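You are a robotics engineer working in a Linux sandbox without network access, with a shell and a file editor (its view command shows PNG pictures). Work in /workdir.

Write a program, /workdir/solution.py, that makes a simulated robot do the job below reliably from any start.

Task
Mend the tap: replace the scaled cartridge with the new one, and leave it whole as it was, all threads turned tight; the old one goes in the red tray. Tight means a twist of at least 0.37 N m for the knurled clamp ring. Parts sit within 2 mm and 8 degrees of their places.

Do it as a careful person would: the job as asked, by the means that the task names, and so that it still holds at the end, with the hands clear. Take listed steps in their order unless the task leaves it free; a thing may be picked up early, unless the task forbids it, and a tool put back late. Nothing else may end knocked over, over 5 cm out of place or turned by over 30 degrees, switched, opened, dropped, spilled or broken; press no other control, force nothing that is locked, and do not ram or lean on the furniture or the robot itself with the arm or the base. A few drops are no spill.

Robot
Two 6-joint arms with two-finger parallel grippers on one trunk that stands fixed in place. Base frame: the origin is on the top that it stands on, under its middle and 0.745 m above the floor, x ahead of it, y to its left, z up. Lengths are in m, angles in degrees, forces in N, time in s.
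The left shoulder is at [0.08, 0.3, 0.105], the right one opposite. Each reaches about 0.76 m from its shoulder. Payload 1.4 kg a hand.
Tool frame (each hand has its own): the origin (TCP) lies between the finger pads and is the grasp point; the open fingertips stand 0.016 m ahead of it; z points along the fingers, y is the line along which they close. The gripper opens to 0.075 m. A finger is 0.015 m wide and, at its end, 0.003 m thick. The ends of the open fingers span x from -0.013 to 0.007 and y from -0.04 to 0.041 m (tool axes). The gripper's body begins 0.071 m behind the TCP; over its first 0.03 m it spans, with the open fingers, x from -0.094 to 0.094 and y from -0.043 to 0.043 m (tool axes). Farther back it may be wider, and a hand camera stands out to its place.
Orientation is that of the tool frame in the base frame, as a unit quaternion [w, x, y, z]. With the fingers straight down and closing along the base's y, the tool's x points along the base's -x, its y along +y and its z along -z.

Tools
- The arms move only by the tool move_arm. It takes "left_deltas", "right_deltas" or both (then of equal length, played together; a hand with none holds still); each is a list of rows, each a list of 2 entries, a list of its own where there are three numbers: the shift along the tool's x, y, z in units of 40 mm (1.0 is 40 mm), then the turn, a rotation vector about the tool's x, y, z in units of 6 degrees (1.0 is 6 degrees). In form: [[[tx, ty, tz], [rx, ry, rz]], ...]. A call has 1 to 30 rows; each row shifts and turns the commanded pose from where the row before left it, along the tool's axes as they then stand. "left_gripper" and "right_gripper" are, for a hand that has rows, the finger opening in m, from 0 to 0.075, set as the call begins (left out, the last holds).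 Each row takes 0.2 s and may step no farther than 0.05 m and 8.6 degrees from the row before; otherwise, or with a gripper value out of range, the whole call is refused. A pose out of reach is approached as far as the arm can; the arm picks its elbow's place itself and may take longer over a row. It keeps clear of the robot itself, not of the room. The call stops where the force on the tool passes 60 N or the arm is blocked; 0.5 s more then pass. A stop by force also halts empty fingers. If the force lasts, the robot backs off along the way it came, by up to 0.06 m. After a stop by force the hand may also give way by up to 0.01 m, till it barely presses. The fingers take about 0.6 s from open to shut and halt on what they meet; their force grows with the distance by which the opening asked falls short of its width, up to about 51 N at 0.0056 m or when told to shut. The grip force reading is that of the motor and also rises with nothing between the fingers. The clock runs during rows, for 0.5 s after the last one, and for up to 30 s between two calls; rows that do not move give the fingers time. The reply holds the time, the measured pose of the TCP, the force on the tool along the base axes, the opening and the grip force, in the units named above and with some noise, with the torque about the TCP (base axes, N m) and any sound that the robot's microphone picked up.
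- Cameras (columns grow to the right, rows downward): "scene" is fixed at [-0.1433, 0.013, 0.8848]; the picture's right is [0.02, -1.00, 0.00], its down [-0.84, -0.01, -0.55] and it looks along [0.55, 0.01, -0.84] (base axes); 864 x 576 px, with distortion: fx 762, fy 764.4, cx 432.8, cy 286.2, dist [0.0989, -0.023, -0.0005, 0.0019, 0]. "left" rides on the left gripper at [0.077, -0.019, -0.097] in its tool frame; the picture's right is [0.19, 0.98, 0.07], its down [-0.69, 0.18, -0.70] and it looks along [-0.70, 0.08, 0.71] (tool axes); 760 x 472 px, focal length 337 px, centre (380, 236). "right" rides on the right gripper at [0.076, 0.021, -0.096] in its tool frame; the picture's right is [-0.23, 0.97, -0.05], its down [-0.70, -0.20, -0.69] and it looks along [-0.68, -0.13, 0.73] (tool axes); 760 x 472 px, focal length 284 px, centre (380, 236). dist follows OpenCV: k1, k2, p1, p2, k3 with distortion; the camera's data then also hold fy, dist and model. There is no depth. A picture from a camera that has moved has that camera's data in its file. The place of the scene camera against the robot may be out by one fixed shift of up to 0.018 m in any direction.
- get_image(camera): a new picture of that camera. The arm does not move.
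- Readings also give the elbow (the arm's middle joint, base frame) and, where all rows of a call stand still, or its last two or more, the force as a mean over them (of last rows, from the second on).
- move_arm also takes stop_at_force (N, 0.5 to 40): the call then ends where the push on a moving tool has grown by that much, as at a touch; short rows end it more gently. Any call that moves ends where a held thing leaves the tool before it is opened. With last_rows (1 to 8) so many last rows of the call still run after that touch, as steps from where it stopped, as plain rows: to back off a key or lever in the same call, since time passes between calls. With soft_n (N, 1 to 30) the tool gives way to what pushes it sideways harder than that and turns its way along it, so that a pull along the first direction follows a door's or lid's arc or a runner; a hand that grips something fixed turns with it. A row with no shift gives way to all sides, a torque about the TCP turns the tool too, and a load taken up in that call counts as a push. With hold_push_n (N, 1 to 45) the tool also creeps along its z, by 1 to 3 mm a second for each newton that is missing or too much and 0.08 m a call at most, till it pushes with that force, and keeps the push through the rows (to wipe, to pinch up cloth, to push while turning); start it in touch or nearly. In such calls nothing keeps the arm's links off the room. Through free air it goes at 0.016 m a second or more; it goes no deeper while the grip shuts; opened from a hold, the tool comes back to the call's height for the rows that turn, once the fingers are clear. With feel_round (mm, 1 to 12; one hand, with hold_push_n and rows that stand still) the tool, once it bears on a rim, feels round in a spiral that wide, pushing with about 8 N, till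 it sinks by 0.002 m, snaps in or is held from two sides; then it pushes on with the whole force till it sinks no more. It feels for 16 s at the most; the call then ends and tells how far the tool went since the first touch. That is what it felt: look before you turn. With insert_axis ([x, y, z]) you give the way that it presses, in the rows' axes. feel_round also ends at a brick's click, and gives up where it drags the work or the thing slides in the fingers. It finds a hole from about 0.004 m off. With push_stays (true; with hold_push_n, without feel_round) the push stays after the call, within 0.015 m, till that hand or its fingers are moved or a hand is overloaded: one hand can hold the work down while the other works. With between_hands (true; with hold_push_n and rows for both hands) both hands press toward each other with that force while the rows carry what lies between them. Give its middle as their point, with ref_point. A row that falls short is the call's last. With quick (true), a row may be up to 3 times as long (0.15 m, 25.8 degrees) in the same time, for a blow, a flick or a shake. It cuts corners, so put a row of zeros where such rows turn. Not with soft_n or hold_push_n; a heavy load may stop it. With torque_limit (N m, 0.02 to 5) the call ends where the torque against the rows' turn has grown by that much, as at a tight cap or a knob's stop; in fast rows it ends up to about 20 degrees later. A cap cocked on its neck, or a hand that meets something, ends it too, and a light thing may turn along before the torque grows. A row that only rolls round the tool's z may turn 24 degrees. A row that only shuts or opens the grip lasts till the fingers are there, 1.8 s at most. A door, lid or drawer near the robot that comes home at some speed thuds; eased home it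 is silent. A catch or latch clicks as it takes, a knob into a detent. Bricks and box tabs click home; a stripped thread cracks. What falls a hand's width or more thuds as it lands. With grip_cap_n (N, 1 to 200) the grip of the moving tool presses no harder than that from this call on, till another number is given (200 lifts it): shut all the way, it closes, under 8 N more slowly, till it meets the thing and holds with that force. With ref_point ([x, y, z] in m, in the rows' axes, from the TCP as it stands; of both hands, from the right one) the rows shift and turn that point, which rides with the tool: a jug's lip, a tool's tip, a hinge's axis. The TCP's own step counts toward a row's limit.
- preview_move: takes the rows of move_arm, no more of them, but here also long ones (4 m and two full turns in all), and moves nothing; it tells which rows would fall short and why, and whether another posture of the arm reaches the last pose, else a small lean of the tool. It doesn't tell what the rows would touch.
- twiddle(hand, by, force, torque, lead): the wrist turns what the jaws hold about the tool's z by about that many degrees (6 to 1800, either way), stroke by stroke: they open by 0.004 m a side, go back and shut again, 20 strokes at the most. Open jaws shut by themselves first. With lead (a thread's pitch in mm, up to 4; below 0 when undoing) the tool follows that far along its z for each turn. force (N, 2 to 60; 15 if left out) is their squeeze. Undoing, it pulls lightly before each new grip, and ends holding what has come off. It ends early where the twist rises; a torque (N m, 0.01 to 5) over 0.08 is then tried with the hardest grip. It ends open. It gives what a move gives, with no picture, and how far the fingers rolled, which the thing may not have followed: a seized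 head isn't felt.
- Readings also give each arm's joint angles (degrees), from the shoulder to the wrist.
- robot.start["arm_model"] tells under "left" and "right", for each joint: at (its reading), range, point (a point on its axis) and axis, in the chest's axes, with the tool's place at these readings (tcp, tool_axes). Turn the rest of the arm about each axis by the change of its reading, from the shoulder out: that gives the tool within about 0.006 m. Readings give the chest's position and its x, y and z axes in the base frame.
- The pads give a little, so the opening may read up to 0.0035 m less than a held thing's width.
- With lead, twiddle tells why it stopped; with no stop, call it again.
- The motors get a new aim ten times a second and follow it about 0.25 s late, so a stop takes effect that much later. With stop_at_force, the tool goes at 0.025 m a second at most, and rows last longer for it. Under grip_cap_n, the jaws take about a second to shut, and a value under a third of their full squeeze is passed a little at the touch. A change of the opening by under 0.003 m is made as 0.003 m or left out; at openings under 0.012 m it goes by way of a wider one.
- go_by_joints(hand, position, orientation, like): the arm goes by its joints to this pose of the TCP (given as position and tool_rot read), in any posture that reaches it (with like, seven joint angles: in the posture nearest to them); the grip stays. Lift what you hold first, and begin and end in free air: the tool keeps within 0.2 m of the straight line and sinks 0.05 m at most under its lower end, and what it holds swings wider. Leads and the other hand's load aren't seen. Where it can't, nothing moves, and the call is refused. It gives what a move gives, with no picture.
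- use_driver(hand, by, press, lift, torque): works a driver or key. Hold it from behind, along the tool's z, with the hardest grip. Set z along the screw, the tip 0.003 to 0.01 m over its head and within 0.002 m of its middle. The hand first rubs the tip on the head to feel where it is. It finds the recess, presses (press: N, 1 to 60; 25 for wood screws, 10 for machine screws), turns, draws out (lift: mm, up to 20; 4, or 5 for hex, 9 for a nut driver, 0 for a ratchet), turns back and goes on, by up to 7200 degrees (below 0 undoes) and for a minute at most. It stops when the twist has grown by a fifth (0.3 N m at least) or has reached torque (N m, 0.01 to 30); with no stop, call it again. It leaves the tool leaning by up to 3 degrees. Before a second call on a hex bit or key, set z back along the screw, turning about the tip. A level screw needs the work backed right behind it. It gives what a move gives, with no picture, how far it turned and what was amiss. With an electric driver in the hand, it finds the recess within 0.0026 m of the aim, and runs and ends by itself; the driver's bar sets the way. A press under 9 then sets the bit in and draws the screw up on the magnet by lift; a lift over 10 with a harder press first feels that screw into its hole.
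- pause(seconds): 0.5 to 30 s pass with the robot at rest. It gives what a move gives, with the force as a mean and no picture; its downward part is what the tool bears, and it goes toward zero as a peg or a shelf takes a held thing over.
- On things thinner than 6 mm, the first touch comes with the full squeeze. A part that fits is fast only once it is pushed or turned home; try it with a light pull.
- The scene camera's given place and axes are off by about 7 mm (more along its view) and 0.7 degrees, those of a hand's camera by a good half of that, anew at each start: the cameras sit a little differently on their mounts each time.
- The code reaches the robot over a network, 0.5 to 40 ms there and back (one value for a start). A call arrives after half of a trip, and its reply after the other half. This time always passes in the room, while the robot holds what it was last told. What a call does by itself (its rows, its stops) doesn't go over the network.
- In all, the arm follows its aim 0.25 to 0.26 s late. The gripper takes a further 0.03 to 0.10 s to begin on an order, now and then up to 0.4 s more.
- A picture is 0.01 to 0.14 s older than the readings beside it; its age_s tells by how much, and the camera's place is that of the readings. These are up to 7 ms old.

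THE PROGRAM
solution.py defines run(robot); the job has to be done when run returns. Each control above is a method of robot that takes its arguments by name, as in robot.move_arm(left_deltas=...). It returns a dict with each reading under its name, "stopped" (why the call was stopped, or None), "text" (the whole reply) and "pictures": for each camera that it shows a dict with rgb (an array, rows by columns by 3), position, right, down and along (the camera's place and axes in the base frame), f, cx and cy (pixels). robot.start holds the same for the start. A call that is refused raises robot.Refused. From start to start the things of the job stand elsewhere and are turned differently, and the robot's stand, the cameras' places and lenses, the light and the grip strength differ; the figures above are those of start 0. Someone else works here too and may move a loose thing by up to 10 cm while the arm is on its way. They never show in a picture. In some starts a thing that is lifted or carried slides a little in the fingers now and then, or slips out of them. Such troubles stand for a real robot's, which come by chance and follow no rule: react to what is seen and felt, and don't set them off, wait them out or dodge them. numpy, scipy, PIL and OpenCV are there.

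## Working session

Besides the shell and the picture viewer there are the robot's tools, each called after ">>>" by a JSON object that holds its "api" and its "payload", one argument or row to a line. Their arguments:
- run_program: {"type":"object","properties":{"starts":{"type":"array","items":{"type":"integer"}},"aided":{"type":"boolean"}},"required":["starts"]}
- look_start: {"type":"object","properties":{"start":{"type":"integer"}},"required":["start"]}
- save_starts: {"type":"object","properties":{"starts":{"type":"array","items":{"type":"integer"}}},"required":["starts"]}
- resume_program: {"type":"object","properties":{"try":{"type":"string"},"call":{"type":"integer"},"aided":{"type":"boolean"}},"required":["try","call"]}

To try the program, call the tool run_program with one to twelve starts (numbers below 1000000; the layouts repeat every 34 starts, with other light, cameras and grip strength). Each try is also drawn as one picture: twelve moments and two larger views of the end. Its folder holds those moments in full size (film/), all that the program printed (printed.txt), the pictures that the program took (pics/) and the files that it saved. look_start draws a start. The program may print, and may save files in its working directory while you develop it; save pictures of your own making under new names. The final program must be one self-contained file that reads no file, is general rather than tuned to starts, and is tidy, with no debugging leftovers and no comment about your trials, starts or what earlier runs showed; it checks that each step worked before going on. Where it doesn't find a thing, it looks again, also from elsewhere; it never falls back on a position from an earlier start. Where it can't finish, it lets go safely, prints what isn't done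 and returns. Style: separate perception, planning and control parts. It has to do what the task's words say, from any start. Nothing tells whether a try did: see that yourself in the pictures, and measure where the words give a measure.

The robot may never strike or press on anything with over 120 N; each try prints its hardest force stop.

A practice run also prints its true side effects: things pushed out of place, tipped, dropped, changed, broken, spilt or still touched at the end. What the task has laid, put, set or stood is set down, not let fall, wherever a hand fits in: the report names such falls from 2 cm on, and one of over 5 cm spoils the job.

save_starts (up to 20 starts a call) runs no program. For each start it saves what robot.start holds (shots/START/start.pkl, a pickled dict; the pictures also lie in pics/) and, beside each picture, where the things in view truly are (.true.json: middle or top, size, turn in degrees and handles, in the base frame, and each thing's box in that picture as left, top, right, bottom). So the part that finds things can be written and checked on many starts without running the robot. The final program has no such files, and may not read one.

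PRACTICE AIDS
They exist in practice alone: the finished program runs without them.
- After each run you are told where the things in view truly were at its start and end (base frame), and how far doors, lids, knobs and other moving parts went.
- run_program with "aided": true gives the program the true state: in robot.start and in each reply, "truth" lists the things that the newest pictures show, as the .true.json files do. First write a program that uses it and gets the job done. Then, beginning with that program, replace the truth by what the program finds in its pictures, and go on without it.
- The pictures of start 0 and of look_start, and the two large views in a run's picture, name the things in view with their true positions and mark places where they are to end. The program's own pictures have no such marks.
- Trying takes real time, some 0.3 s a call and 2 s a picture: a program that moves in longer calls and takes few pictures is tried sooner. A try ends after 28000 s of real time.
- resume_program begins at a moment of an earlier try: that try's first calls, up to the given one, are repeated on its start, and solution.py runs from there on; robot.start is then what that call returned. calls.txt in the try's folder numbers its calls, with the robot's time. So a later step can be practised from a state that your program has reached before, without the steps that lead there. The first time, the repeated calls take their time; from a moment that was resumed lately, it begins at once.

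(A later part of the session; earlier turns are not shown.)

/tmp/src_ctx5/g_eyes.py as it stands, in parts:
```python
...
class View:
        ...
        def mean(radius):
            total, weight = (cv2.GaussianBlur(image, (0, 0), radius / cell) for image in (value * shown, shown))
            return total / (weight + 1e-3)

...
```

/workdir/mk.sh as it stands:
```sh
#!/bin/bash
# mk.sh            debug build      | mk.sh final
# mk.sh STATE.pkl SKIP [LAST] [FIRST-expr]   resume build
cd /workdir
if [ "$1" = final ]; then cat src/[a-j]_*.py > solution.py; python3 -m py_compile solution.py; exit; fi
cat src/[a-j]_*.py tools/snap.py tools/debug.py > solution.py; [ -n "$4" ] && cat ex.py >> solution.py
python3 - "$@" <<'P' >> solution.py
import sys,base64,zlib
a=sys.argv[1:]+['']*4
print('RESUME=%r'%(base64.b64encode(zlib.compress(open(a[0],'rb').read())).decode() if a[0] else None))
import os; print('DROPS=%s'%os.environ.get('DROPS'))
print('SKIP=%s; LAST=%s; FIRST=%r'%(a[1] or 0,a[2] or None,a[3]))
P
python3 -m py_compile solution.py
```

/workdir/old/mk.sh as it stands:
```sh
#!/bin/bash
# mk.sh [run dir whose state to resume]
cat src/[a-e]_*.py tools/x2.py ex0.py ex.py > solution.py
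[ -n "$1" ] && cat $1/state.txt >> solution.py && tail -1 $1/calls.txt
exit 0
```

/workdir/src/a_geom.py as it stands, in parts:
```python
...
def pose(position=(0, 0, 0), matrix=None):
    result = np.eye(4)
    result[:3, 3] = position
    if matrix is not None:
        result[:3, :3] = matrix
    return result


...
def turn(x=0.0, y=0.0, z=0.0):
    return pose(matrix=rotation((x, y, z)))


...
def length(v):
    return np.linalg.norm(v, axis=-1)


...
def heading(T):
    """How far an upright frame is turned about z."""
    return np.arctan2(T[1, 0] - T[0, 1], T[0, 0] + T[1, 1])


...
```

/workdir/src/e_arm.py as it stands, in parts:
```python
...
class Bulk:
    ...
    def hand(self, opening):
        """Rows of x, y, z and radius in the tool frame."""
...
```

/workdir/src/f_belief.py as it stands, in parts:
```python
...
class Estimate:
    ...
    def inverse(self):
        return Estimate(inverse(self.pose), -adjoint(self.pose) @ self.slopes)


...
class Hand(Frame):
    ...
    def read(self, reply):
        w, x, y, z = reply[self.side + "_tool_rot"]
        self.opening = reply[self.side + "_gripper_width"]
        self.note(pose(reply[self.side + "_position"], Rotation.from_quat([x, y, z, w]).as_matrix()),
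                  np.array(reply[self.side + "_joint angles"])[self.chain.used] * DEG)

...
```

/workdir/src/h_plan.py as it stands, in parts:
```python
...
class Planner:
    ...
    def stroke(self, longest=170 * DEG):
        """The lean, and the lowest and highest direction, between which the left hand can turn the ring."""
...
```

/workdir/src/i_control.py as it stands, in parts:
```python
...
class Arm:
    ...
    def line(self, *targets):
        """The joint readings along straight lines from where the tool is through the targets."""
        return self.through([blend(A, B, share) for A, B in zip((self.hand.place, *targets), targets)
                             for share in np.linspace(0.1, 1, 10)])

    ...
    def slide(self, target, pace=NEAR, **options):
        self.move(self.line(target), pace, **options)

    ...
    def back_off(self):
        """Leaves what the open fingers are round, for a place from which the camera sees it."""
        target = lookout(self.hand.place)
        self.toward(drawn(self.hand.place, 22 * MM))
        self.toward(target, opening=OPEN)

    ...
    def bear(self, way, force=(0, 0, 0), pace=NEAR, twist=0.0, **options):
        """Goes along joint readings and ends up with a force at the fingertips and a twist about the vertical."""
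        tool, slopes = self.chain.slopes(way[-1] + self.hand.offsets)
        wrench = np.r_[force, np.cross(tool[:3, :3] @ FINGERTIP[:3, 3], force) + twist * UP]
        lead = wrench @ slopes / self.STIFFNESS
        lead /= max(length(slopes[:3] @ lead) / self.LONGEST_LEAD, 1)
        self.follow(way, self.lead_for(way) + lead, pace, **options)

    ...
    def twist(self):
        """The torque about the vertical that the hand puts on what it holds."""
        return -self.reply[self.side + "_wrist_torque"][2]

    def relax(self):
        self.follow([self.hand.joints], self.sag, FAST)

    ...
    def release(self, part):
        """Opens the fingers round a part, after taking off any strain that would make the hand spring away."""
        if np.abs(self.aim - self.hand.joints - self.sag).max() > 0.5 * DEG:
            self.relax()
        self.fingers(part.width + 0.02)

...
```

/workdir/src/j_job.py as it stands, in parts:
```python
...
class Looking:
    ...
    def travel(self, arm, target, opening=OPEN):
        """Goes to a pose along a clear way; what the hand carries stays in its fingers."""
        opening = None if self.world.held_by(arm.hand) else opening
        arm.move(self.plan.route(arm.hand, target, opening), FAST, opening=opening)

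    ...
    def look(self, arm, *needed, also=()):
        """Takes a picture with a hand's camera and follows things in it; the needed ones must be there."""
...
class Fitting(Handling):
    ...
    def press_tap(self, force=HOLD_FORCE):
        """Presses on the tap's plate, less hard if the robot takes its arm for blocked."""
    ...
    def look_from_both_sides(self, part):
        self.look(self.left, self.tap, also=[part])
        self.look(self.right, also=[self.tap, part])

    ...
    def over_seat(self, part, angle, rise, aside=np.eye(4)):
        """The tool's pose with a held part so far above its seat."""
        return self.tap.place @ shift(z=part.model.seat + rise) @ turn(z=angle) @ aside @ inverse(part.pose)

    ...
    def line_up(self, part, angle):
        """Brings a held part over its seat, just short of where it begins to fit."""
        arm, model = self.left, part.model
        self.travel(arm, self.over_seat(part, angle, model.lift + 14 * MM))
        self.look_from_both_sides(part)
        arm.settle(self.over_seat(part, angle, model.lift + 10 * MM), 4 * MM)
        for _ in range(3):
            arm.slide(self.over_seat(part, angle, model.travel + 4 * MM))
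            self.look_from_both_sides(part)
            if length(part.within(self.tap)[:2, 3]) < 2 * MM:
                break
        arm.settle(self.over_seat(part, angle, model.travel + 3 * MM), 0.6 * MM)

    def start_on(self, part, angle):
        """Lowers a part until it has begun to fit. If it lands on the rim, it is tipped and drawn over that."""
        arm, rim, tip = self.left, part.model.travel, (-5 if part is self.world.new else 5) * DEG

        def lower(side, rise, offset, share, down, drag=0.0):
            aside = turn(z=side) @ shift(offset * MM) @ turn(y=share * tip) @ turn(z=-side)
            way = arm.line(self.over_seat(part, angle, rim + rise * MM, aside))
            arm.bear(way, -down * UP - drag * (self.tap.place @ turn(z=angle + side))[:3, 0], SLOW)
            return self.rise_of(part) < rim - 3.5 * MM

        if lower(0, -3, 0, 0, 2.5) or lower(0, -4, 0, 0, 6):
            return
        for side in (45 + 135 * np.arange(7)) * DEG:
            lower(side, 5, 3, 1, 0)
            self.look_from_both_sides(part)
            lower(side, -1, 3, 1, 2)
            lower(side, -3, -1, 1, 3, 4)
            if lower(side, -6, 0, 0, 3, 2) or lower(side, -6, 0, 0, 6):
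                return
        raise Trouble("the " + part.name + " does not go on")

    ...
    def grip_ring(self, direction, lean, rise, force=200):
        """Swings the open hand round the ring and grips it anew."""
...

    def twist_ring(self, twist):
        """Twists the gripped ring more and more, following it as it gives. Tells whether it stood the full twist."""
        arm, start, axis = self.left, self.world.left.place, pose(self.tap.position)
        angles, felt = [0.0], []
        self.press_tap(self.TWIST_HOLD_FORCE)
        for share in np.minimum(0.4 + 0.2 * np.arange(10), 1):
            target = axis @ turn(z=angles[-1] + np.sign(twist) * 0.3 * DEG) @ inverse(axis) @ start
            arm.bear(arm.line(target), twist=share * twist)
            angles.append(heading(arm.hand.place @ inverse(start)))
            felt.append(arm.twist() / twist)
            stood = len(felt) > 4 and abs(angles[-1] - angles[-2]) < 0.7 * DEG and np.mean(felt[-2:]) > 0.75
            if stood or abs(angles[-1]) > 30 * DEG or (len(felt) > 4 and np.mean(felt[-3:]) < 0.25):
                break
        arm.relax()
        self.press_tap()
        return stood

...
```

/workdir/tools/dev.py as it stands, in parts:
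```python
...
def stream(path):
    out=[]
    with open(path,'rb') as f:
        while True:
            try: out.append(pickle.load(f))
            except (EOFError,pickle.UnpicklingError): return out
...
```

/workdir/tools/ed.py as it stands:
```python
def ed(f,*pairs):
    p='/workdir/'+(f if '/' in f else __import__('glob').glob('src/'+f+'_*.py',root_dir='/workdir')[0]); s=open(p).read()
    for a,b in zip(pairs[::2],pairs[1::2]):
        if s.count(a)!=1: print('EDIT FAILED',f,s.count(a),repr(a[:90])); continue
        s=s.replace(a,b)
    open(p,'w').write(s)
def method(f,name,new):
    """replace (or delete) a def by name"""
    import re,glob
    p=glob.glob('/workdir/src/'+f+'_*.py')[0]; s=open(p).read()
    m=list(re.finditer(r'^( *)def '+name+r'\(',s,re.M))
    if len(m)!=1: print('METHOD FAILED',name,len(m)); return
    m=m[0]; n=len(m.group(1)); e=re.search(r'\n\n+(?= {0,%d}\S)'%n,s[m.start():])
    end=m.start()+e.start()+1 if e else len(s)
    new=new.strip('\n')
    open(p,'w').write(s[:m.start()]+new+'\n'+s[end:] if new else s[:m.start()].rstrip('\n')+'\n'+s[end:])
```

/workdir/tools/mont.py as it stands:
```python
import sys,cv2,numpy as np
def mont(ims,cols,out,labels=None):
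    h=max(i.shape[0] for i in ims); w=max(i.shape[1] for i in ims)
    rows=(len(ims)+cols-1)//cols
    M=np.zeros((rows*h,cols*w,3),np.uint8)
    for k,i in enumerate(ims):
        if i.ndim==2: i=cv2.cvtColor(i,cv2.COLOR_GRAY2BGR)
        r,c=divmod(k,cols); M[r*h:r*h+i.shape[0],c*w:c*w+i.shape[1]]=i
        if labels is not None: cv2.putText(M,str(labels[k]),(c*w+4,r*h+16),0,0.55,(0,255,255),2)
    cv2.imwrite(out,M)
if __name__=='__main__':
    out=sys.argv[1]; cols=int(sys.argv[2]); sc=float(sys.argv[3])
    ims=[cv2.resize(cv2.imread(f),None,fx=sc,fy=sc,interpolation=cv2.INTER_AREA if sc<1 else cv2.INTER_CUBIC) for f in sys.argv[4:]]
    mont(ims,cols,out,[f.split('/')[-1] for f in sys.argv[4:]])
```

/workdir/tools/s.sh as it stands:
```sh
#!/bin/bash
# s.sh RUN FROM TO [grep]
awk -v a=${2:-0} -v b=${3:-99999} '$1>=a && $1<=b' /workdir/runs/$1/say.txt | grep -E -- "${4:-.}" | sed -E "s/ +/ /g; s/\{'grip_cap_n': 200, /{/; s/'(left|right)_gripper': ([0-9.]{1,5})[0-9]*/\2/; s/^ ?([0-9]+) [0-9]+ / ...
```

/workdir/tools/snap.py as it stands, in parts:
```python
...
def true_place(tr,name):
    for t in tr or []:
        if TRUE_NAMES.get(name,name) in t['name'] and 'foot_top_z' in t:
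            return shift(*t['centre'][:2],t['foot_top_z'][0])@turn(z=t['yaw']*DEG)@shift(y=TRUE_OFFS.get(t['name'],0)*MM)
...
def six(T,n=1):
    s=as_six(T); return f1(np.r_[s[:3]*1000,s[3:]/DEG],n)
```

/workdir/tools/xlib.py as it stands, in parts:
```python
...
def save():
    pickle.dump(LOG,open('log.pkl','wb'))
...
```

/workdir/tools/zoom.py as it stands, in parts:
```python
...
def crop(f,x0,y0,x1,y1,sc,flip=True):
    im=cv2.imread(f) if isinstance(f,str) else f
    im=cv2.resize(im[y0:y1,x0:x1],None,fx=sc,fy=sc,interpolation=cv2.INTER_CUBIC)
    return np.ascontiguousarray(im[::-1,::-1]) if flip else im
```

```bash
cd /workdir; cat tools/tw.sh; for s in 108 109 110 111 112 113 114 115 118 119 120 121; do tools/tw.sh 039_start$s; done 2>&1 | cut -c1-200 | head -70
```

```text
#!/bin/bash
# twist_ring summary
awk '/>twist_ring/{on=1; printf "\n%s: ",$1; next} on&&/gripper/{on=0} on&&/\. move/{gsub(/ +/," "); gsub(/\.[0-9] /," "); gsub(/\.[0-9]\]/,"]"); sub(/.*\. move /,""); sub(/ w[0-9.]+ g[0-9]+ F /,""); sub(/ [0-9]+ \[/,"["); if($0~/^r/) sub(/ Tz.*/,""); printf "%s; ",$0}' /workdir/runs/$1/say.txt; echo

394: r[221 68 17][-0 2 28]; l[208 127 128][-2 0 -0] Tz0.21 ; l[208 127 128][-2 2 1] Tz0.27 ; l[208 127 128][-0 -0 -0] Tz0.49 ; l[208 127 128][-1 1 0] Tz0.61 ; l[208 127 128][-0 -1 -0] Tz0.57 ; l[208 1

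322: r[371 49 9][-2 -0 27]; l[363 106 122][1 -2 0] Tz0.22 ; l[363 106 122][1 -2 2] Tz0.31 ; l[362 105 122][2 1 -1] Tz0.40 ; l[362 105 122][1 0 0] Tz0.51 ; l[363 105 122][2 0 0] Tz0.50 ; l[363 105 122]

283: r[392 65 15][0 2 24]; l[399 120 118][1 -1 1] Tz0.20 ; l[399 120 118][1 -1 0] Tz0.36 ; l[399 120 118][2 0 1] Tz0.36 ; l[399 120 118][1 2 0] Tz0.46 ; l[399 120 118][2 0 0] Tz0.56 ; l[399 120 118][-

267: r[316 5 26][0 2 26]; l[314 57 131][0 -1 0] Tz0.24 ; l[313 56 131][0 -1 -0] Tz0.28 ; l[313 56 131][-0 1 -1] Tz0.36 ; l[313 56 131][0 -1 0] Tz0.41 ; l[313 56 131][-1 -1 -0] Tz0.54 ; l[313 56 131][1

302: r[258 -3 21][2 1 25]; l[264 40 126][-1 1 0] Tz0.20 ; l[263 40 126][-1 -0 -0] Tz0.33 ; l[263 40 126][-1 1 -1] Tz0.45 ; l[263 39 126][-3 3 1] Tz0.53 ; l[264 40 126][-3 1 -0] Tz0.64 ; l[263 40 126][

300: r[204 -45 26][-3 -4 30]; l[224 8 127][-1 1 -0] Tz0.22 ; l[223 7 127][-1 1 -0] Tz0.29 ; l[223 7 127][-1 0 -1] Tz0.34 ; l[223 7 127][-2 2 0] Tz0.43 ; l[222 7 127][-0 1 0] Tz0.51 ; l[223 7 127][2 -4

289: r[306 88 19][-1 -0 27]; l[304 141 126][-0 -3 0] Tz0.35 ; l[304 140 126][1 -3 2] Tz0.39 ; l[304 140 126][-3 -0 1] Tz0.49 ; l[304 141 126][-2 0 0] Tz0.53 ; l[304 140 126][-1 -0 -0] Tz0.60 ; l[304 1

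301: r[303 56 29][1 3 26]; l[313 102 130][1 -1 -0] Tz0.21 ; l[313 102 130][-2 0 -1] Tz0.36 ; l[312 102 130][2 -2 1] Tz0.49 ; l[312 102 130][1 -1 -0] Tz0.53 ; l[312 102 130][1 1 1] Tz0.58 ; l[313 103 1

275: r[246 67 30][0 3 25]; l[254 113 128][-2 1 0] Tz0.20 ; l[253 113 128][-1 1 -1] Tz0.20 ; l[253 113 128][-3 1 -1] Tz0.25 ; l[253 113 128][-2 1 0] Tz0.34 ; l[253 113 128][-1 1 0] Tz0.46 ; l[253 113 1

346: r[350 184 36][2 2 23]; l[356 220 136][-0 -2 1] Tz0.29 ; l[356 219 136][-2 -1 1] Tz0.33 ; l[356 218 136][-2 0 1] Tz0.39 ; l[356 218 136][-0 0 1] Tz0.41 ; l[356 219 136][0 0 1] Tz0.39 ; l[356 219 1

260: r[382 52 23][-2 -0 27]; l[372 109 130][-2 -0 0] Tz0.24 ; l[371 108 131][-1 -0 -1] Tz0.39 ; l[372 109 130][-2 -1 -1] Tz0.45 ; l[371 108 130][-2 -1 -2] Tz0.52 ; l[371 108 131][2 -3 0] Tz0.56 ; l[37

285: r[191 6 34][1 2 24]; l[204 62 128][-2 1 -0] Tz0.42 ; l[203 61 128][-2 2 1] Tz0.39 ; l[203 61 128][-1 -1 0] Tz0.52 ; l[203 61 128][-1 1 -0] Tz0.60 ; l[203 61 128][-1 1 -1] Tz0.66 ; l[203 61 128][2
```

```bash
cd /workdir && export OMP_NUM_THREADS=1 OPENBLAS_NUM_THREADS=1 && cat > /tmp/ty.py <<'E'
exec(open('/workdir/tools/dev.py').read())
import sys
for n in sys.argv[1:]:
    last=None
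    for l in stream(f'/workdir/runs/{n}/looks.pkl')[1:]:
        A=true_place(l['truth'],'tap')
        if A is None: continue
        if last is not None and (abs(heading(inverse(last[1])@A))>1.5*DEG or length(A[:2,3]-last[1][:2,3])>.0025): print(n,last[0],'->',l['call'],six(inverse(last[1])@A))
        last=(l['call'],A)
E
python3 /tmp/ty.py 039_start108 035_start104
```

```text
039_start108 127 -> 135 [2.2 -2.6 0.0 0.0 0.0 6.0]
039_start108 384 -> 392 [0.2 0.6 0.0 0.0 0.0 2.0]
035_start104 268 -> 286 [0.7 2.2 0.0 0.0 0.0 -5.0]
035_start104 294 -> 311 [-0.0 3.7 0.0 0.0 0.0 -6.0]
```

```bash
cd /workdir && W=150 tools/s.sh 039_start108 118 141 | grep -v 'see l'; echo; W=150 tools/s.sh 035_start104 268 312 | grep -v 'see l\|bear miss'; tools/tw.sh 039_start119;  tools/tw.sh 039_start118
```

```text
118 l 1 {0.069} [206.6 125.7 136.5] w69.4 g0 F [-1 1 -0] Tz-0.01 
118 >grip_ring -0.9957 0.2793 0.0045
119 l 22 [214.1 125.1 132.7] w69.4 g0 F [0 -1 1] Tz0.04 
121 l 1 {0.0} [214.1 125.5 132.4] w48.9 g58 F [-1 1 0] Tz0.01 
122 l 22 {'torque_limit': 0.3} [208.6 126.8 132.6] w48.9 g57 F [-0 2 0] Tz-0.06 
122 bear miss [-0.8 0 -0.4 -0.2 0.2 -0.6] 
123 l 1 [208.5 127.4 136.8] w48.9 g58 F [-2 2 -4] Tz0.04 
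123 bear miss [-0.1 0.6 -0.8 0 0.1 0.1] 
124 l 1 [208.8 127.9 137.4] w48.9 g58 F [-1 2 -2] Tz0.05 
125 l 1 {0.069} [208.8 127.6 137.3] w69.1 g0 F [-1 -2 0] Tz0.02 
125 >grip_ring -0.9957 0.2793 0.0045
126 l 22 [214.2 126.7 132.5] w69.1 g0 F [-2 0 -2] Tz0.05 
128 l 1 {0.0} [214.5 126.4 132.5] w49.1 g57 F [-0 0 1] Tz-0.02 
129 l 22 {'torque_limit': 0.3} [212.2 124.5 132.4] w49.1 g58 F [0 -2 1] Tz0.02 !! stopped in row 3 (left hand): the torque grew by the amount asked; t
130 . go_b l 0 [212.0 124.3 132.5] w49.1 g58 F [2 -1 1] Tz-0.03 
131 . go_b r 0 [230.5 72.0 29.9] w0.0 g40 F [-0 1 1] Tz-0.04 
131 bear miss [-3.6 1.8 0.2 -2.0 1.1 -167.3] 
131 >free_ring 0.4878 0.2793 0.0045
132 l 1 {0.069} [211.9 124.2 132.5] w69.1 g0 F [-1 0 -1] Tz-0.01 
133 r 9 [229.4 66.5 22.5] w0.0 g40 F [1 2 20] Tz0.00 
133 bear miss [1.8 -5.1 -6.8 -1.6 -0.3 -0.9] 
133 >grip_ring 0.4878 0.2793 0.0045
134 l 11 [212.6 130.8 133.3] w69.1 g0 F [-0 -0 0] Tz-0.03 
136 l 2 [208.9 127.7 133.4] w69.1 g0 F [-1 2 -2] Tz-0.05 
137 l 1 {0.0} [207.9 126.9 133.5] w48.9 g58 F [-0 1 1] Tz-0.03 
138 l 7 {'torque_limit': 0.3} [210.6 126.0 133.5] w48.9 g58 F [-0 2 3] Tz-0.01 
138 bear miss [0.3 0.4 0.6 0.2 0.3 0.7] 
139 l 1 [210.6 126.1 133.5] w48.9 g58 F [1 0 1] Tz0.02 
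140 l 1 {0.069} [210.7 126.1 133.5] w68.9 g0 F [1 0 0] Tz-0.03 
140 >grip_ring -0.9957 0.2793 0.0045
141 l 6 [210.6 123.9 133.3] w68.9 g0 F [-1 0 -0] Tz0.04 

269 l 1 [363.4 121.9 120.3] w68.6 g0 F [2 -1 2] Tz0.01 
270 l 1 {0.0} [363.6 122.3 119.9] w49.3 g50 F [2 -2 1] Tz0.00 
270 >twist_ring -0.64
271 r 4 [353.0 74.4 18.2] w0.0 g35 F [0 2 27] Tz0.07 
272 l 1 [363.2 121.3 119.9] w49.3 g50 F [4 -3 2] Tz0.24 
273 l 1 [363.1 121.1 119.5] w49.3 g50 F [-2 1 -0] Tz0.42 
274 l 1 [363.5 121.8 119.6] w49.3 g50 F [-2 1 -0] Tz0.37 
275 l 1 [363.0 121.0 119.7] w49.3 g50 F [0 -1 0] Tz0.44 
276 l 1 [363.2 120.8 119.8] w49.3 g50 F [0 0 0] Tz0.48 
277 l 1 [363.5 121.1 119.7] w49.3 g50 F [1 -2 0] Tz0.50 
278 l 1 [363.6 120.6 119.5] w49.3 g49 F [-3 2 -0] Tz0.43 
279 l 1 [364.3 120.8 119.9] w49.3 g50 F [-2 -2 -0] Tz0.54 
280 l 1 [364.4 120.4 119.9] w49.3 g50 F [-1 1 0] Tz0.49 
281 l 1 [364.7 120.3 119.9] w49.3 g50 F [0 -0 -1] Tz0.52 
282 l 1 [365.1 120.5 119.7] w49.3 g50 F [-1 2 -1] Tz-0.03 
283 r 4 [352.2 75.9 23.5] w0.0 g35 F [-3 -1 22] Tz0.11 
284 l 1 {0.069} [365.2 120.8 119.7] w69.3 g0 F [-2 2 -0] Tz0.01 
284 >grip_ring 2.949 0.2793 0 22
285 l 13 [362.3 119.1 121.4] w69.3 g0 F [-1 1 -1] Tz-0.04 
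287 l 1 {'grip_cap_n': 22, 0.0} [363.2 118.5 120.9] w49.7 g19 F [-1 3 -1] Tz0.00 
288 l 22 {'torque_limit': 0.2} [364.4 118.7 120.9] w49.7 g19 F [0 -1 1] Tz-0.11 !! stopped in row 2 (left hand): the torque grew by the amount asked; 
289 . go_b l 0 [364.6 118.9 120.9] w49.7 g19 F [0 -0 1] Tz0.05 
290 . go_b r 0 [355.9 79.5 34.4] w0.0 g35 F [-0 -0 -1] Tz0.00 
291 l 1 {0.069} [364.6 118.9 120.9] w68.6 g0 F [1 -0 1] Tz-0.04 
292 r 11 [352.3 75.4 24.5] w0.0 g35 F [0 0 22] Tz0.06 
292 >grip_ring 1.466 0.2793 5.997e-06
293 l 12 [364.7 120.8 119.9] w68.6 g0 F [2 -1 0] Tz0.05 
295 l 1 [364.9 122.2 121.0] w68.6 g0 F [-1 -1 -1] Tz0.01 
296 l 1 {0.0} [365.6 122.6 121.1] w49.3 g50 F [-1 -1 0] Tz0.10 
296 >twist_ring -0.64
297 r 4 [351.3 74.4 18.5] w0.0 g35 F [0 1 26] Tz-0.02 
298 l 1 [365.2 121.9 121.2] w49.3 g50 F [-2 0 0] Tz0.21 
299 l 1 [365.5 122.3 121.0] w49.3 g50 F [-2 0 0] Tz0.35 
300 l 1 [365.0 121.2 121.0] w49.3 g50 F [1 -1 1] Tz0.39 
301 l 1 [365.5 120.8 121.0] w49.3 g50 F [-1 0 -1] Tz0.41 
302 l 1 [366.0 121.1 121.0] w49.3 g50 F [1 -1 1] Tz0.55 
303 l 1 [366.8 120.4 121.1] w49.3 g51 F [-2 1 0] Tz0.44 
304 l 1 [367.4 120.7 121.0] w49.3 g50 F [2 -3 1] Tz0.47 
305 l 1 [367.8 121.0 120.8] w49.3 g50 F [-2 0 0] Tz0.61 
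306 l 1 [367.8 120.7 121.0] w49.3 g51 F [0 1 0] Tz0.01 
307 r 4 [352.2 75.0 24.8] w0.0 g35 F [1 -1 22] Tz0.13 
308 l 1 {0.069} [367.9 120.8 121.0] w69.3 g0 F [-1 -0 1] Tz0.01 
309 l 3 [368.8 121.2 142.1] w69.3 g0 F [-2 1 -2] Tz-0.02 
310 l 3 {0.075} [354.7 132.1 165.8] w74.9 g0 F [1 -1 1] Tz0.01 
312 see r tap 0.43/0.44 n602 d[2.2 4.7 -5.1 -0.3 -1.4 -2.5] err[-2 -3 1 2]
312 see r clamp ring 0.60/0.60 n86 d[0.9 0.2 0.5 0.1 0.2 0.0] ontap[0 0 -0.2 -0.1 -0.1 -0.0] TRUE[-1 -0 0 0 0 158]
312 >confirm_seated clamp ring
312 >attempt push_on dome
312 >push_on dome
312 >put_on dome
312 >fetch dome
312 >pick_up dome _ choose_grip
312 >grasp left dome choose_grip

346: r[350 184 36][2 2 23]; l[356 220 136][-0 -2 1] Tz0.29 ; l[356 219 136][-2 -1 1] Tz0.33 ; l[356 218 136][-2 0 1] Tz0.39 ; l[356 218 136][-0 0 1] Tz0.41 ; l[356 219 136][0 0 1] Tz0.39 ; l[356 219 136][-0 1 1] Tz0.43 ; l[356 219 136][-0 0 -1] Tz0.46 ; l[356 220 135][-2 1 1] Tz0.50 ; l[356 220 135][-2 -0 -0] Tz0.52 ; l[356 221 136][0 -0 1] Tz-0.06 ; r[351 183 37][1 2 22]; 

275: r[246 67 30][0 3 25]; l[254 113 128][-2 1 0] Tz0.20 ; l[253 113 128][-1 1 -1] Tz0.20 ; l[253 113 128][-3 1 -1] Tz0.25 ; l[253 113 128][-2 1 0] Tz0.34 ; l[253 113 128][-1 1 0] Tz0.46 ; l[253 113 128][2 -2 1] Tz0.52 ; l[253 113 128][-1 -1 1] Tz0.56 ; l[253 113 128][-0 -0 0] Tz0.59 ; l[254 114 128][1 -0 1] Tz0.02 ; r[247 68 34][-0 1 20]; 
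```

```bash
cd /workdir && cat > /tmp/e.py <<'E'
exec(open('tools/ed.py').read())
ed('j','''        self.travel(arm, self.over_seat(part, angle, model.lift + 14 * MM))
        self.look_from_both_sides(part)
''','''        self.travel(arm, self.over_seat(part, angle, model.lift + 14 * MM))
        self.look(arm, self.tap, also=[part])
''','''            arm.slide(self.over_seat(part, angle, model.travel + 4 * MM))
            self.look_from_both_sides(part)
''','''            arm.slide(self.over_seat(part, angle, model.travel + 4 * MM))
            self.look(arm, self.tap, also=[part])
''','''            lower(side, 5, 3, 1, 0)
            self.look_from_both_sides(part)
''','''            lower(side, 5, 3, 1, 0)
            self.look(arm, self.tap, also=[part])
''','''    def twist_ring(self, twist):''','''    def twist_ring(self, twist, hold=TWIST_HOLD_FORCE):''',
'self.press_tap(self.TWIST_HOLD_FORCE)','self.press_tap(hold)')
E
python3 /tmp/e.py; ls runs/035_start104/state_2*; cat > ex.py <<'E'
def ex(j):
    w=j.world; lean,low,high=j.plan.stroke()
    for hold in (31,38,45,52):
        j.left.release(w.ring); j.press_tap(); j.grip_ring((low+high)/2,lean,0); a=heading(w.tap.place)
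        s=j.twist_ring(-.64,hold); j.left.release(w.ring); j.look(j.left,w.tap); print(hold,s,(heading(w.tap.place)-a)/DEG)
    j.left.back_off()
E
./mk.sh runs/035_start104/state_270.pkl 10 "" "[('x',ex,j)]"
```

```text
runs/035_start104/state_205.pkl
runs/035_start104/state_214.pkl
runs/035_start104/state_270.pkl
runs/035_start104/state_296.pkl
```

>>> {"api": "resume_program", "payload": {
  "try": "035_start104",
  "call": 270,
  "aided": true
}}

```text
start 104: the program ran to its end; ended at 503 s after 76 calls; force stops 0; side effects: none; picture: runs/041_start104/film.png
truly, at the start (base frame, m): spare basin mixer middle [0.334, 0.132, 0.051], turned -115.0 degrees; new cartridge middle [0.219, 0.317, 0.029], turned -60.0 degrees; dome cover middle [0.363, 0.118, 0.111], turned -115.0 degrees; mixer lever middle [0.333, 0.133, 0.148], turned -115.0 degrees; lever plug middle [0.363, 0.118, 0.158], turned -115.0 degrees; red tray top [0.316, -0.099, -0.005], turned -74.0 degrees; mixer leaflet middle [0.544, 0.254, 0.123], turned -84.0 degrees; grey spares tray middle [0.271, 0.372, -0.003], turned -77.0 degrees; red tray middle [0.316, -0.099, 0.005], turned -74.0 degrees; orange t-shirt middle [0.534, -0.066, 0.013], its own corners (two of the hem, then the upper outer ends) [[0.583, -0.041, -0.006], [0.53, -0.072, -0.008], [0.498, -0.006, -0.008], [0.583, -0.179, -0.008]], the middle of its top edge [0.49, -0.103, -0.007], 22% lying open
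truly, at the end (base frame, m): spare basin mixer middle [0.342, 0.135, 0.051], turned -126.0 degrees; new cartridge middle [0.367, 0.117, 0.111], turned -127.0 degrees; knurled clamp ring middle [0.368, 0.116, 0.109], turned 31.0 degrees; dome cover middle [0.138, 0.043, 0.007], turned -161.0 degrees; mixer lever middle [0.291, 0.412, 0.012], turned -79.0 degrees; lever plug middle [0.324, 0.418, 0.021], turned -79.0 degrees; scaled cartridge middle [0.314, -0.095, 0.029], turned -140.0 degrees; red tray top [0.316, -0.099, -0.005], turned -74.0 degrees; grey spares tray middle [0.271, 0.372, -0.003], turned -77.0 degrees; mixer leaflet middle [0.544, 0.254, 0.123], turned -84.0 degrees; red tray middle [0.316, -0.099, 0.005], turned -74.0 degrees; orange t-shirt middle [0.534, -0.066, 0.013], its own corners (two of the hem, then the upper outer ends) [[0.583, -0.041, -0.006], [0.53, -0.072, -0.008], [0.498, -0.006, -0.008], [0.583, -0.179, -0.008]], the middle of its top edge [0.49, -0.103, -0.007], 22% lying open
31 False -2.520965871650394
38 True -3.6848787425122973
45 True -1.8430293499982164
52 True -0.87494178145355
The tap is mended.
```

```bash
cd /workdir && tools/tw.sh 041_start104; OMP_NUM_THREADS=1 python3 /tmp/ty.py 041_start104
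```

```text
275: r[352 75 18][2 2 25]; l[362 121 119][-0 0 1] Tz0.20 ; l[362 121 119][0 -1 0] Tz0.41 ; l[362 121 119][4 -2 1] Tz0.41 ; l[362 120 119][0 -1 1] Tz0.48 ; l[362 120 119][1 -1 0] Tz0.55 ; l[363 120 119][1 -0 0] Tz0.45 ; l[363 120 119][3 -3 1] Tz0.47 ; l[363 120 119][3 -2 1] Tz0.49 ; l[363 120 119][-2 1 -1] Tz0.59 ; l[364 119 119][-0 0 -1] Tz0.53 ; l[364 120 119][1 0 0] Tz-0.01 ; r[353 74 24][-1 0 21]; 
295: r[351 73 18][-2 1 25]; l[363 120 120][0 2 -0] Tz0.22 ; l[363 120 120][-1 0 -1] Tz0.40 ; l[363 120 120][-1 2 -0] Tz0.42 ; l[363 120 120][-1 2 0] Tz0.48 ; l[363 119 120][-0 1 0] Tz0.48 ; l[364 119 121][3 -1 2] Tz0.51 ; l[365 119 120][4 -2 3] Tz0.50 ; l[365 119 120][0 -2 1] Tz0.58 ; l[365 119 120][2 1 0] Tz0.55 ; l[365 120 120][0 0 -1] Tz-0.01 ; r[352 73 24][-0 -2 23]; 
314: r[351 73 18][2 1 27]; l[365 119 119][-3 0 -0] Tz0.23 ; l[364 119 119][4 1 1] Tz0.22 ; l[365 119 119][1 0 0] Tz0.44 ; l[365 119 119][-2 2 -2] Tz0.62 ; l[365 119 119][-0 1 -2] Tz0.49 ; l[365 119 119][0 1 -2] Tz0.50 ; l[366 119 119][1 0 0] Tz-0.03 ; r[352 74 24][-0 -1 22]; 
330: r[351 73 18][-0 1 27]; l[365 119 118][2 0 2] Tz0.21 ; l[365 119 118][-1 2 -2] Tz0.36 ; l[365 119 118][-2 3 -3] Tz0.45 ; l[366 119 118][-0 1 0] Tz0.48 ; l[366 119 118][5 -0 2] Tz0.52 ; l[366 119 118][-1 1 -2] Tz0.04 ; r[352 74 24][-2 -1 22]; 
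041_start104 274 -> 290 [0.7 2.2 0.0 0.0 0.0 -5.0]
041_start104 294 -> 309 [-0.1 2.1 0.0 0.0 0.0 -4.0]
041_start104 313 -> 325 [0.6 0.8 0.0 0.0 0.0 -2.0]
```

```bash
cd /workdir && cat > /tmp/e.py <<'E'
exec(open('tools/ed.py').read())
method('j','twist_ring','''    def twist_ring(self, twist):
        """Twists the gripped ring more and more, following it as it gives, and tells whether it stood that.

        It did if it came to rest under the twist, or if most of the twist lasted while the whole tap crept along.
        """
        arm, start, axis = self.left, self.world.left.place, pose(self.tap.position)
        angles, felt = [0.0], []
        self.press_tap(self.TWIST_HOLD_FORCE)
        for count, share in enumerate(np.minimum(0.4 + 0.2 * np.arange(10), 1)):
            target = axis @ turn(z=angles[-1] + np.sign(twist) * 0.3 * DEG) @ inverse(axis) @ start
            arm.bear(arm.line(target), twist=share * twist)
            angles.append(heading(arm.hand.place @ inverse(start)))
            felt.append(arm.twist() / twist)
            at_rest = count > 3 and abs(angles[-1] - angles[-2]) < 0.7 * DEG and np.mean(felt[-2:]) > 0.75
            stood = at_rest or (count > 5 and np.mean(felt[3:]) > 0.84 - 0.022 * count)
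            if stood or abs(angles[-1]) > 30 * DEG or (count > 3 and np.mean(felt[-3:]) < 0.25):
                break
        arm.relax()
        self.press_tap()
        return stood
''')
E
python3 /tmp/e.py; grep -n -A24 'def twist_ring' src/j_job.py; ./mk.sh final; grep -n -i -E 'trial|debug|start [0-9]|truth|pickle|open\(' solution.py; head -30 solution.py; awk 'length>120' solution.py | wc -l
```

```text
416:    def twist_ring(self, twist):
417-        """Twists the gripped ring more and more, following it as it gives, and tells whether it stood that.
418-
419-        It did if it came to rest under the twist, or if most of the twist lasted while the whole tap crept along.
420-        """
421-        arm, start, axis = self.left, self.world.left.place, pose(self.tap.position)
422-        angles, felt = [0.0], []
423-        self.press_tap(self.TWIST_HOLD_FORCE)
424-        for count, share in enumerate(np.minimum(0.4 + 0.2 * np.arange(10), 1)):
425-            target = axis @ turn(z=angles[-1] + np.sign(twist) * 0.3 * DEG) @ inverse(axis) @ start
426-            arm.bear(arm.line(target), twist=share * twist)
427-            angles.append(heading(arm.hand.place @ inverse(start)))
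428-            felt.append(arm.twist() / twist)
429-            at_rest = count > 3 and abs(angles[-1] - angles[-2]) < 0.7 * DEG and np.mean(felt[-2:]) > 0.75
430-            stood = at_rest or (count > 5 and np.mean(felt[3:]) > 0.84 - 0.022 * count)
431-            if stood or abs(angles[-1]) > 30 * DEG or (count > 3 and np.mean(felt[-3:]) < 0.25):
432-                break
433-        arm.relax()
434-        self.press_tap()
435-        return stood
436-
437-    def free_ring(self, direction, lean, rise):
438-        """Loosens a tight ring with a firm twist. One caught at the start of its thread is turned in a little."""
439-        self.left.release(self.world.ring)
440-        self.press_tap()
539:    def scores(trials, blur):
540:        total = outline.rough_scores(outline.pixels[chosen] + np.tensordot(trials, slopes, 1), chosen, blur).sum(1)
541:        return total * np.exp(-0.012 * (trials ** 2).sum(1))
543:    def distinct(trials, values, count, apart):
546:            picked.append(trials[np.argmax(values)])
547:            gaps = trials - picked[-1]
552:    trials = random.normal(size=(draws, len(root))) * random.uniform(0.4, 1.5, (draws, 1))
553:    best = distinct(trials, scores(trials, 3.0), 3 * keep, 5.0)
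556:        trials = best[:, None] + random.normal(size=(60, len(root))) @ local.T * np.linspace(0, 1, 60)[:, None] ** 0.3
557:        values = scores(trials.reshape(-1, len(root)), blur).reshape(len(best), -1)
558:        best, values = trials[np.arange(len(best)), values.argmax(1)], values.max(1)
"""Mends a basin mixer: takes it apart, swaps the cartridge and puts it together again.

The left hand does the work. The right hand holds the tap down and watches from the side. Everything is
found by fitting models to the edges in the pictures, and one Kalman filter keeps what is known about the
things, the cameras and the errors of the arms.
"""
import contextlib
import copy
import itertools

import cv2
import numpy as np
from scipy import ndimage
from scipy.spatial import ConvexHull
from scipy.spatial.transform import Rotation

MM = 0.001
DEG = np.pi / 180
UP = np.array([0.0, 0.0, 1.0])


class Trouble(Exception):
    """A step did not work."""


# ======================================================================================
# Geometry: a pose is a 4 x 4 matrix, in metres and radians
# ======================================================================================

def rotation(vector):
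0
```

```bash
cd /workdir && python3 - <<'E'
from PIL import Image
import glob,json
for f in ['start0/pics/000_scene.png']:
    im=Image.open(f); print(im.size)
fs=sorted(glob.glob('runs/039_start109/film/*')); print(fs)
im=Image.open(fs[1]); print(im.size)
w,h=im.size
im.crop((int(w*.38),int(h*.1),int(w*.72),int(h*.68))).resize((900,960),Image.LANCZOS).save('view/a.png')
E
sed -i 's/trials/samples/g' src/c_fit.py; awk 'length>120' src/c_fit.py
```

```text
(864, 576)
['runs/039_start109/film/00_0s.png', 'runs/039_start109/film/01_14s.png', 'runs/039_start109/film/02_51s.png', 'runs/039_start109/film/03_74s.png', 'runs/039_start109/film/04_97s.png', 'runs/039_start109/film/05_145s.png', 'runs/039_start109/film/06_189s.png', 'runs/039_start109/film/07_262s.png', 'runs/039_start109/film/08_327s.png', 'runs/039_start109/film/09_405s.png', 'runs/039_start109/film/10_559s.png', 'runs/039_start109/film/11_592s.png']
(640, 400)
```

View /workdir/view/a.png

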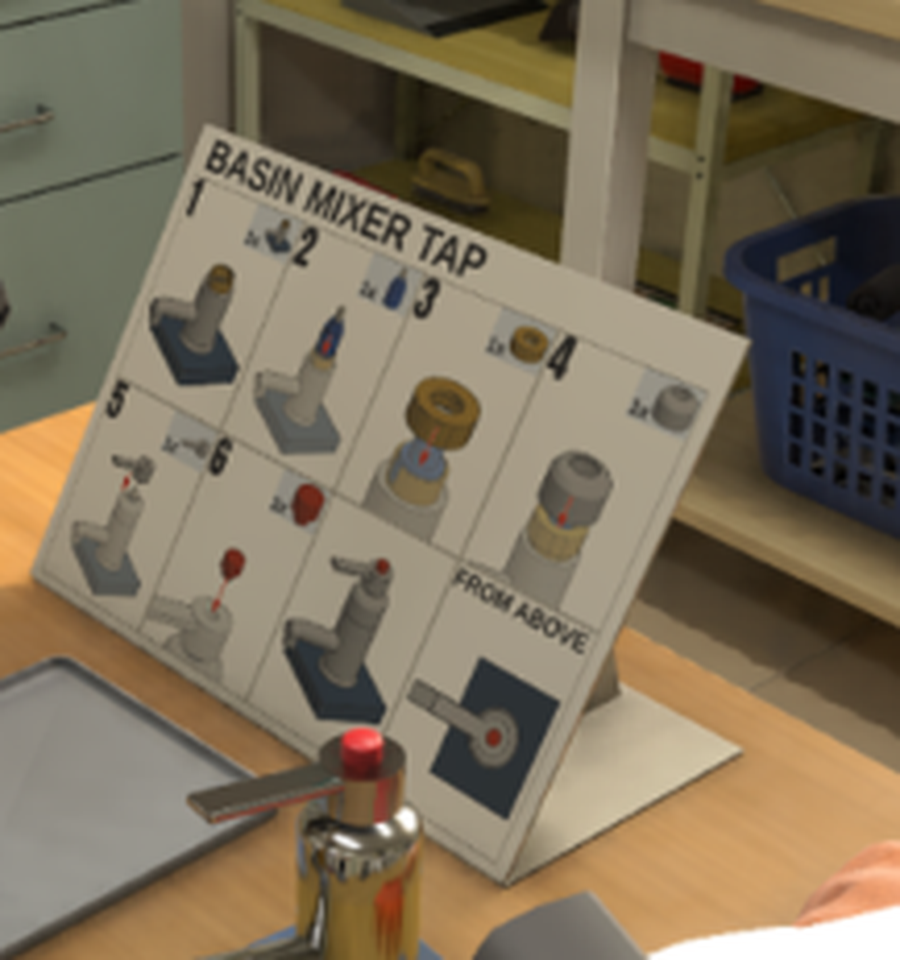

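```bash
cd /workdir && ./mk.sh final && cp -r src bak/src_ctx10b && wc solution.py && md5sum solution.py
```

```text
  2478  14756 127330 solution.py
b08509a36507d553735160d6cee0130e  solution.py
```

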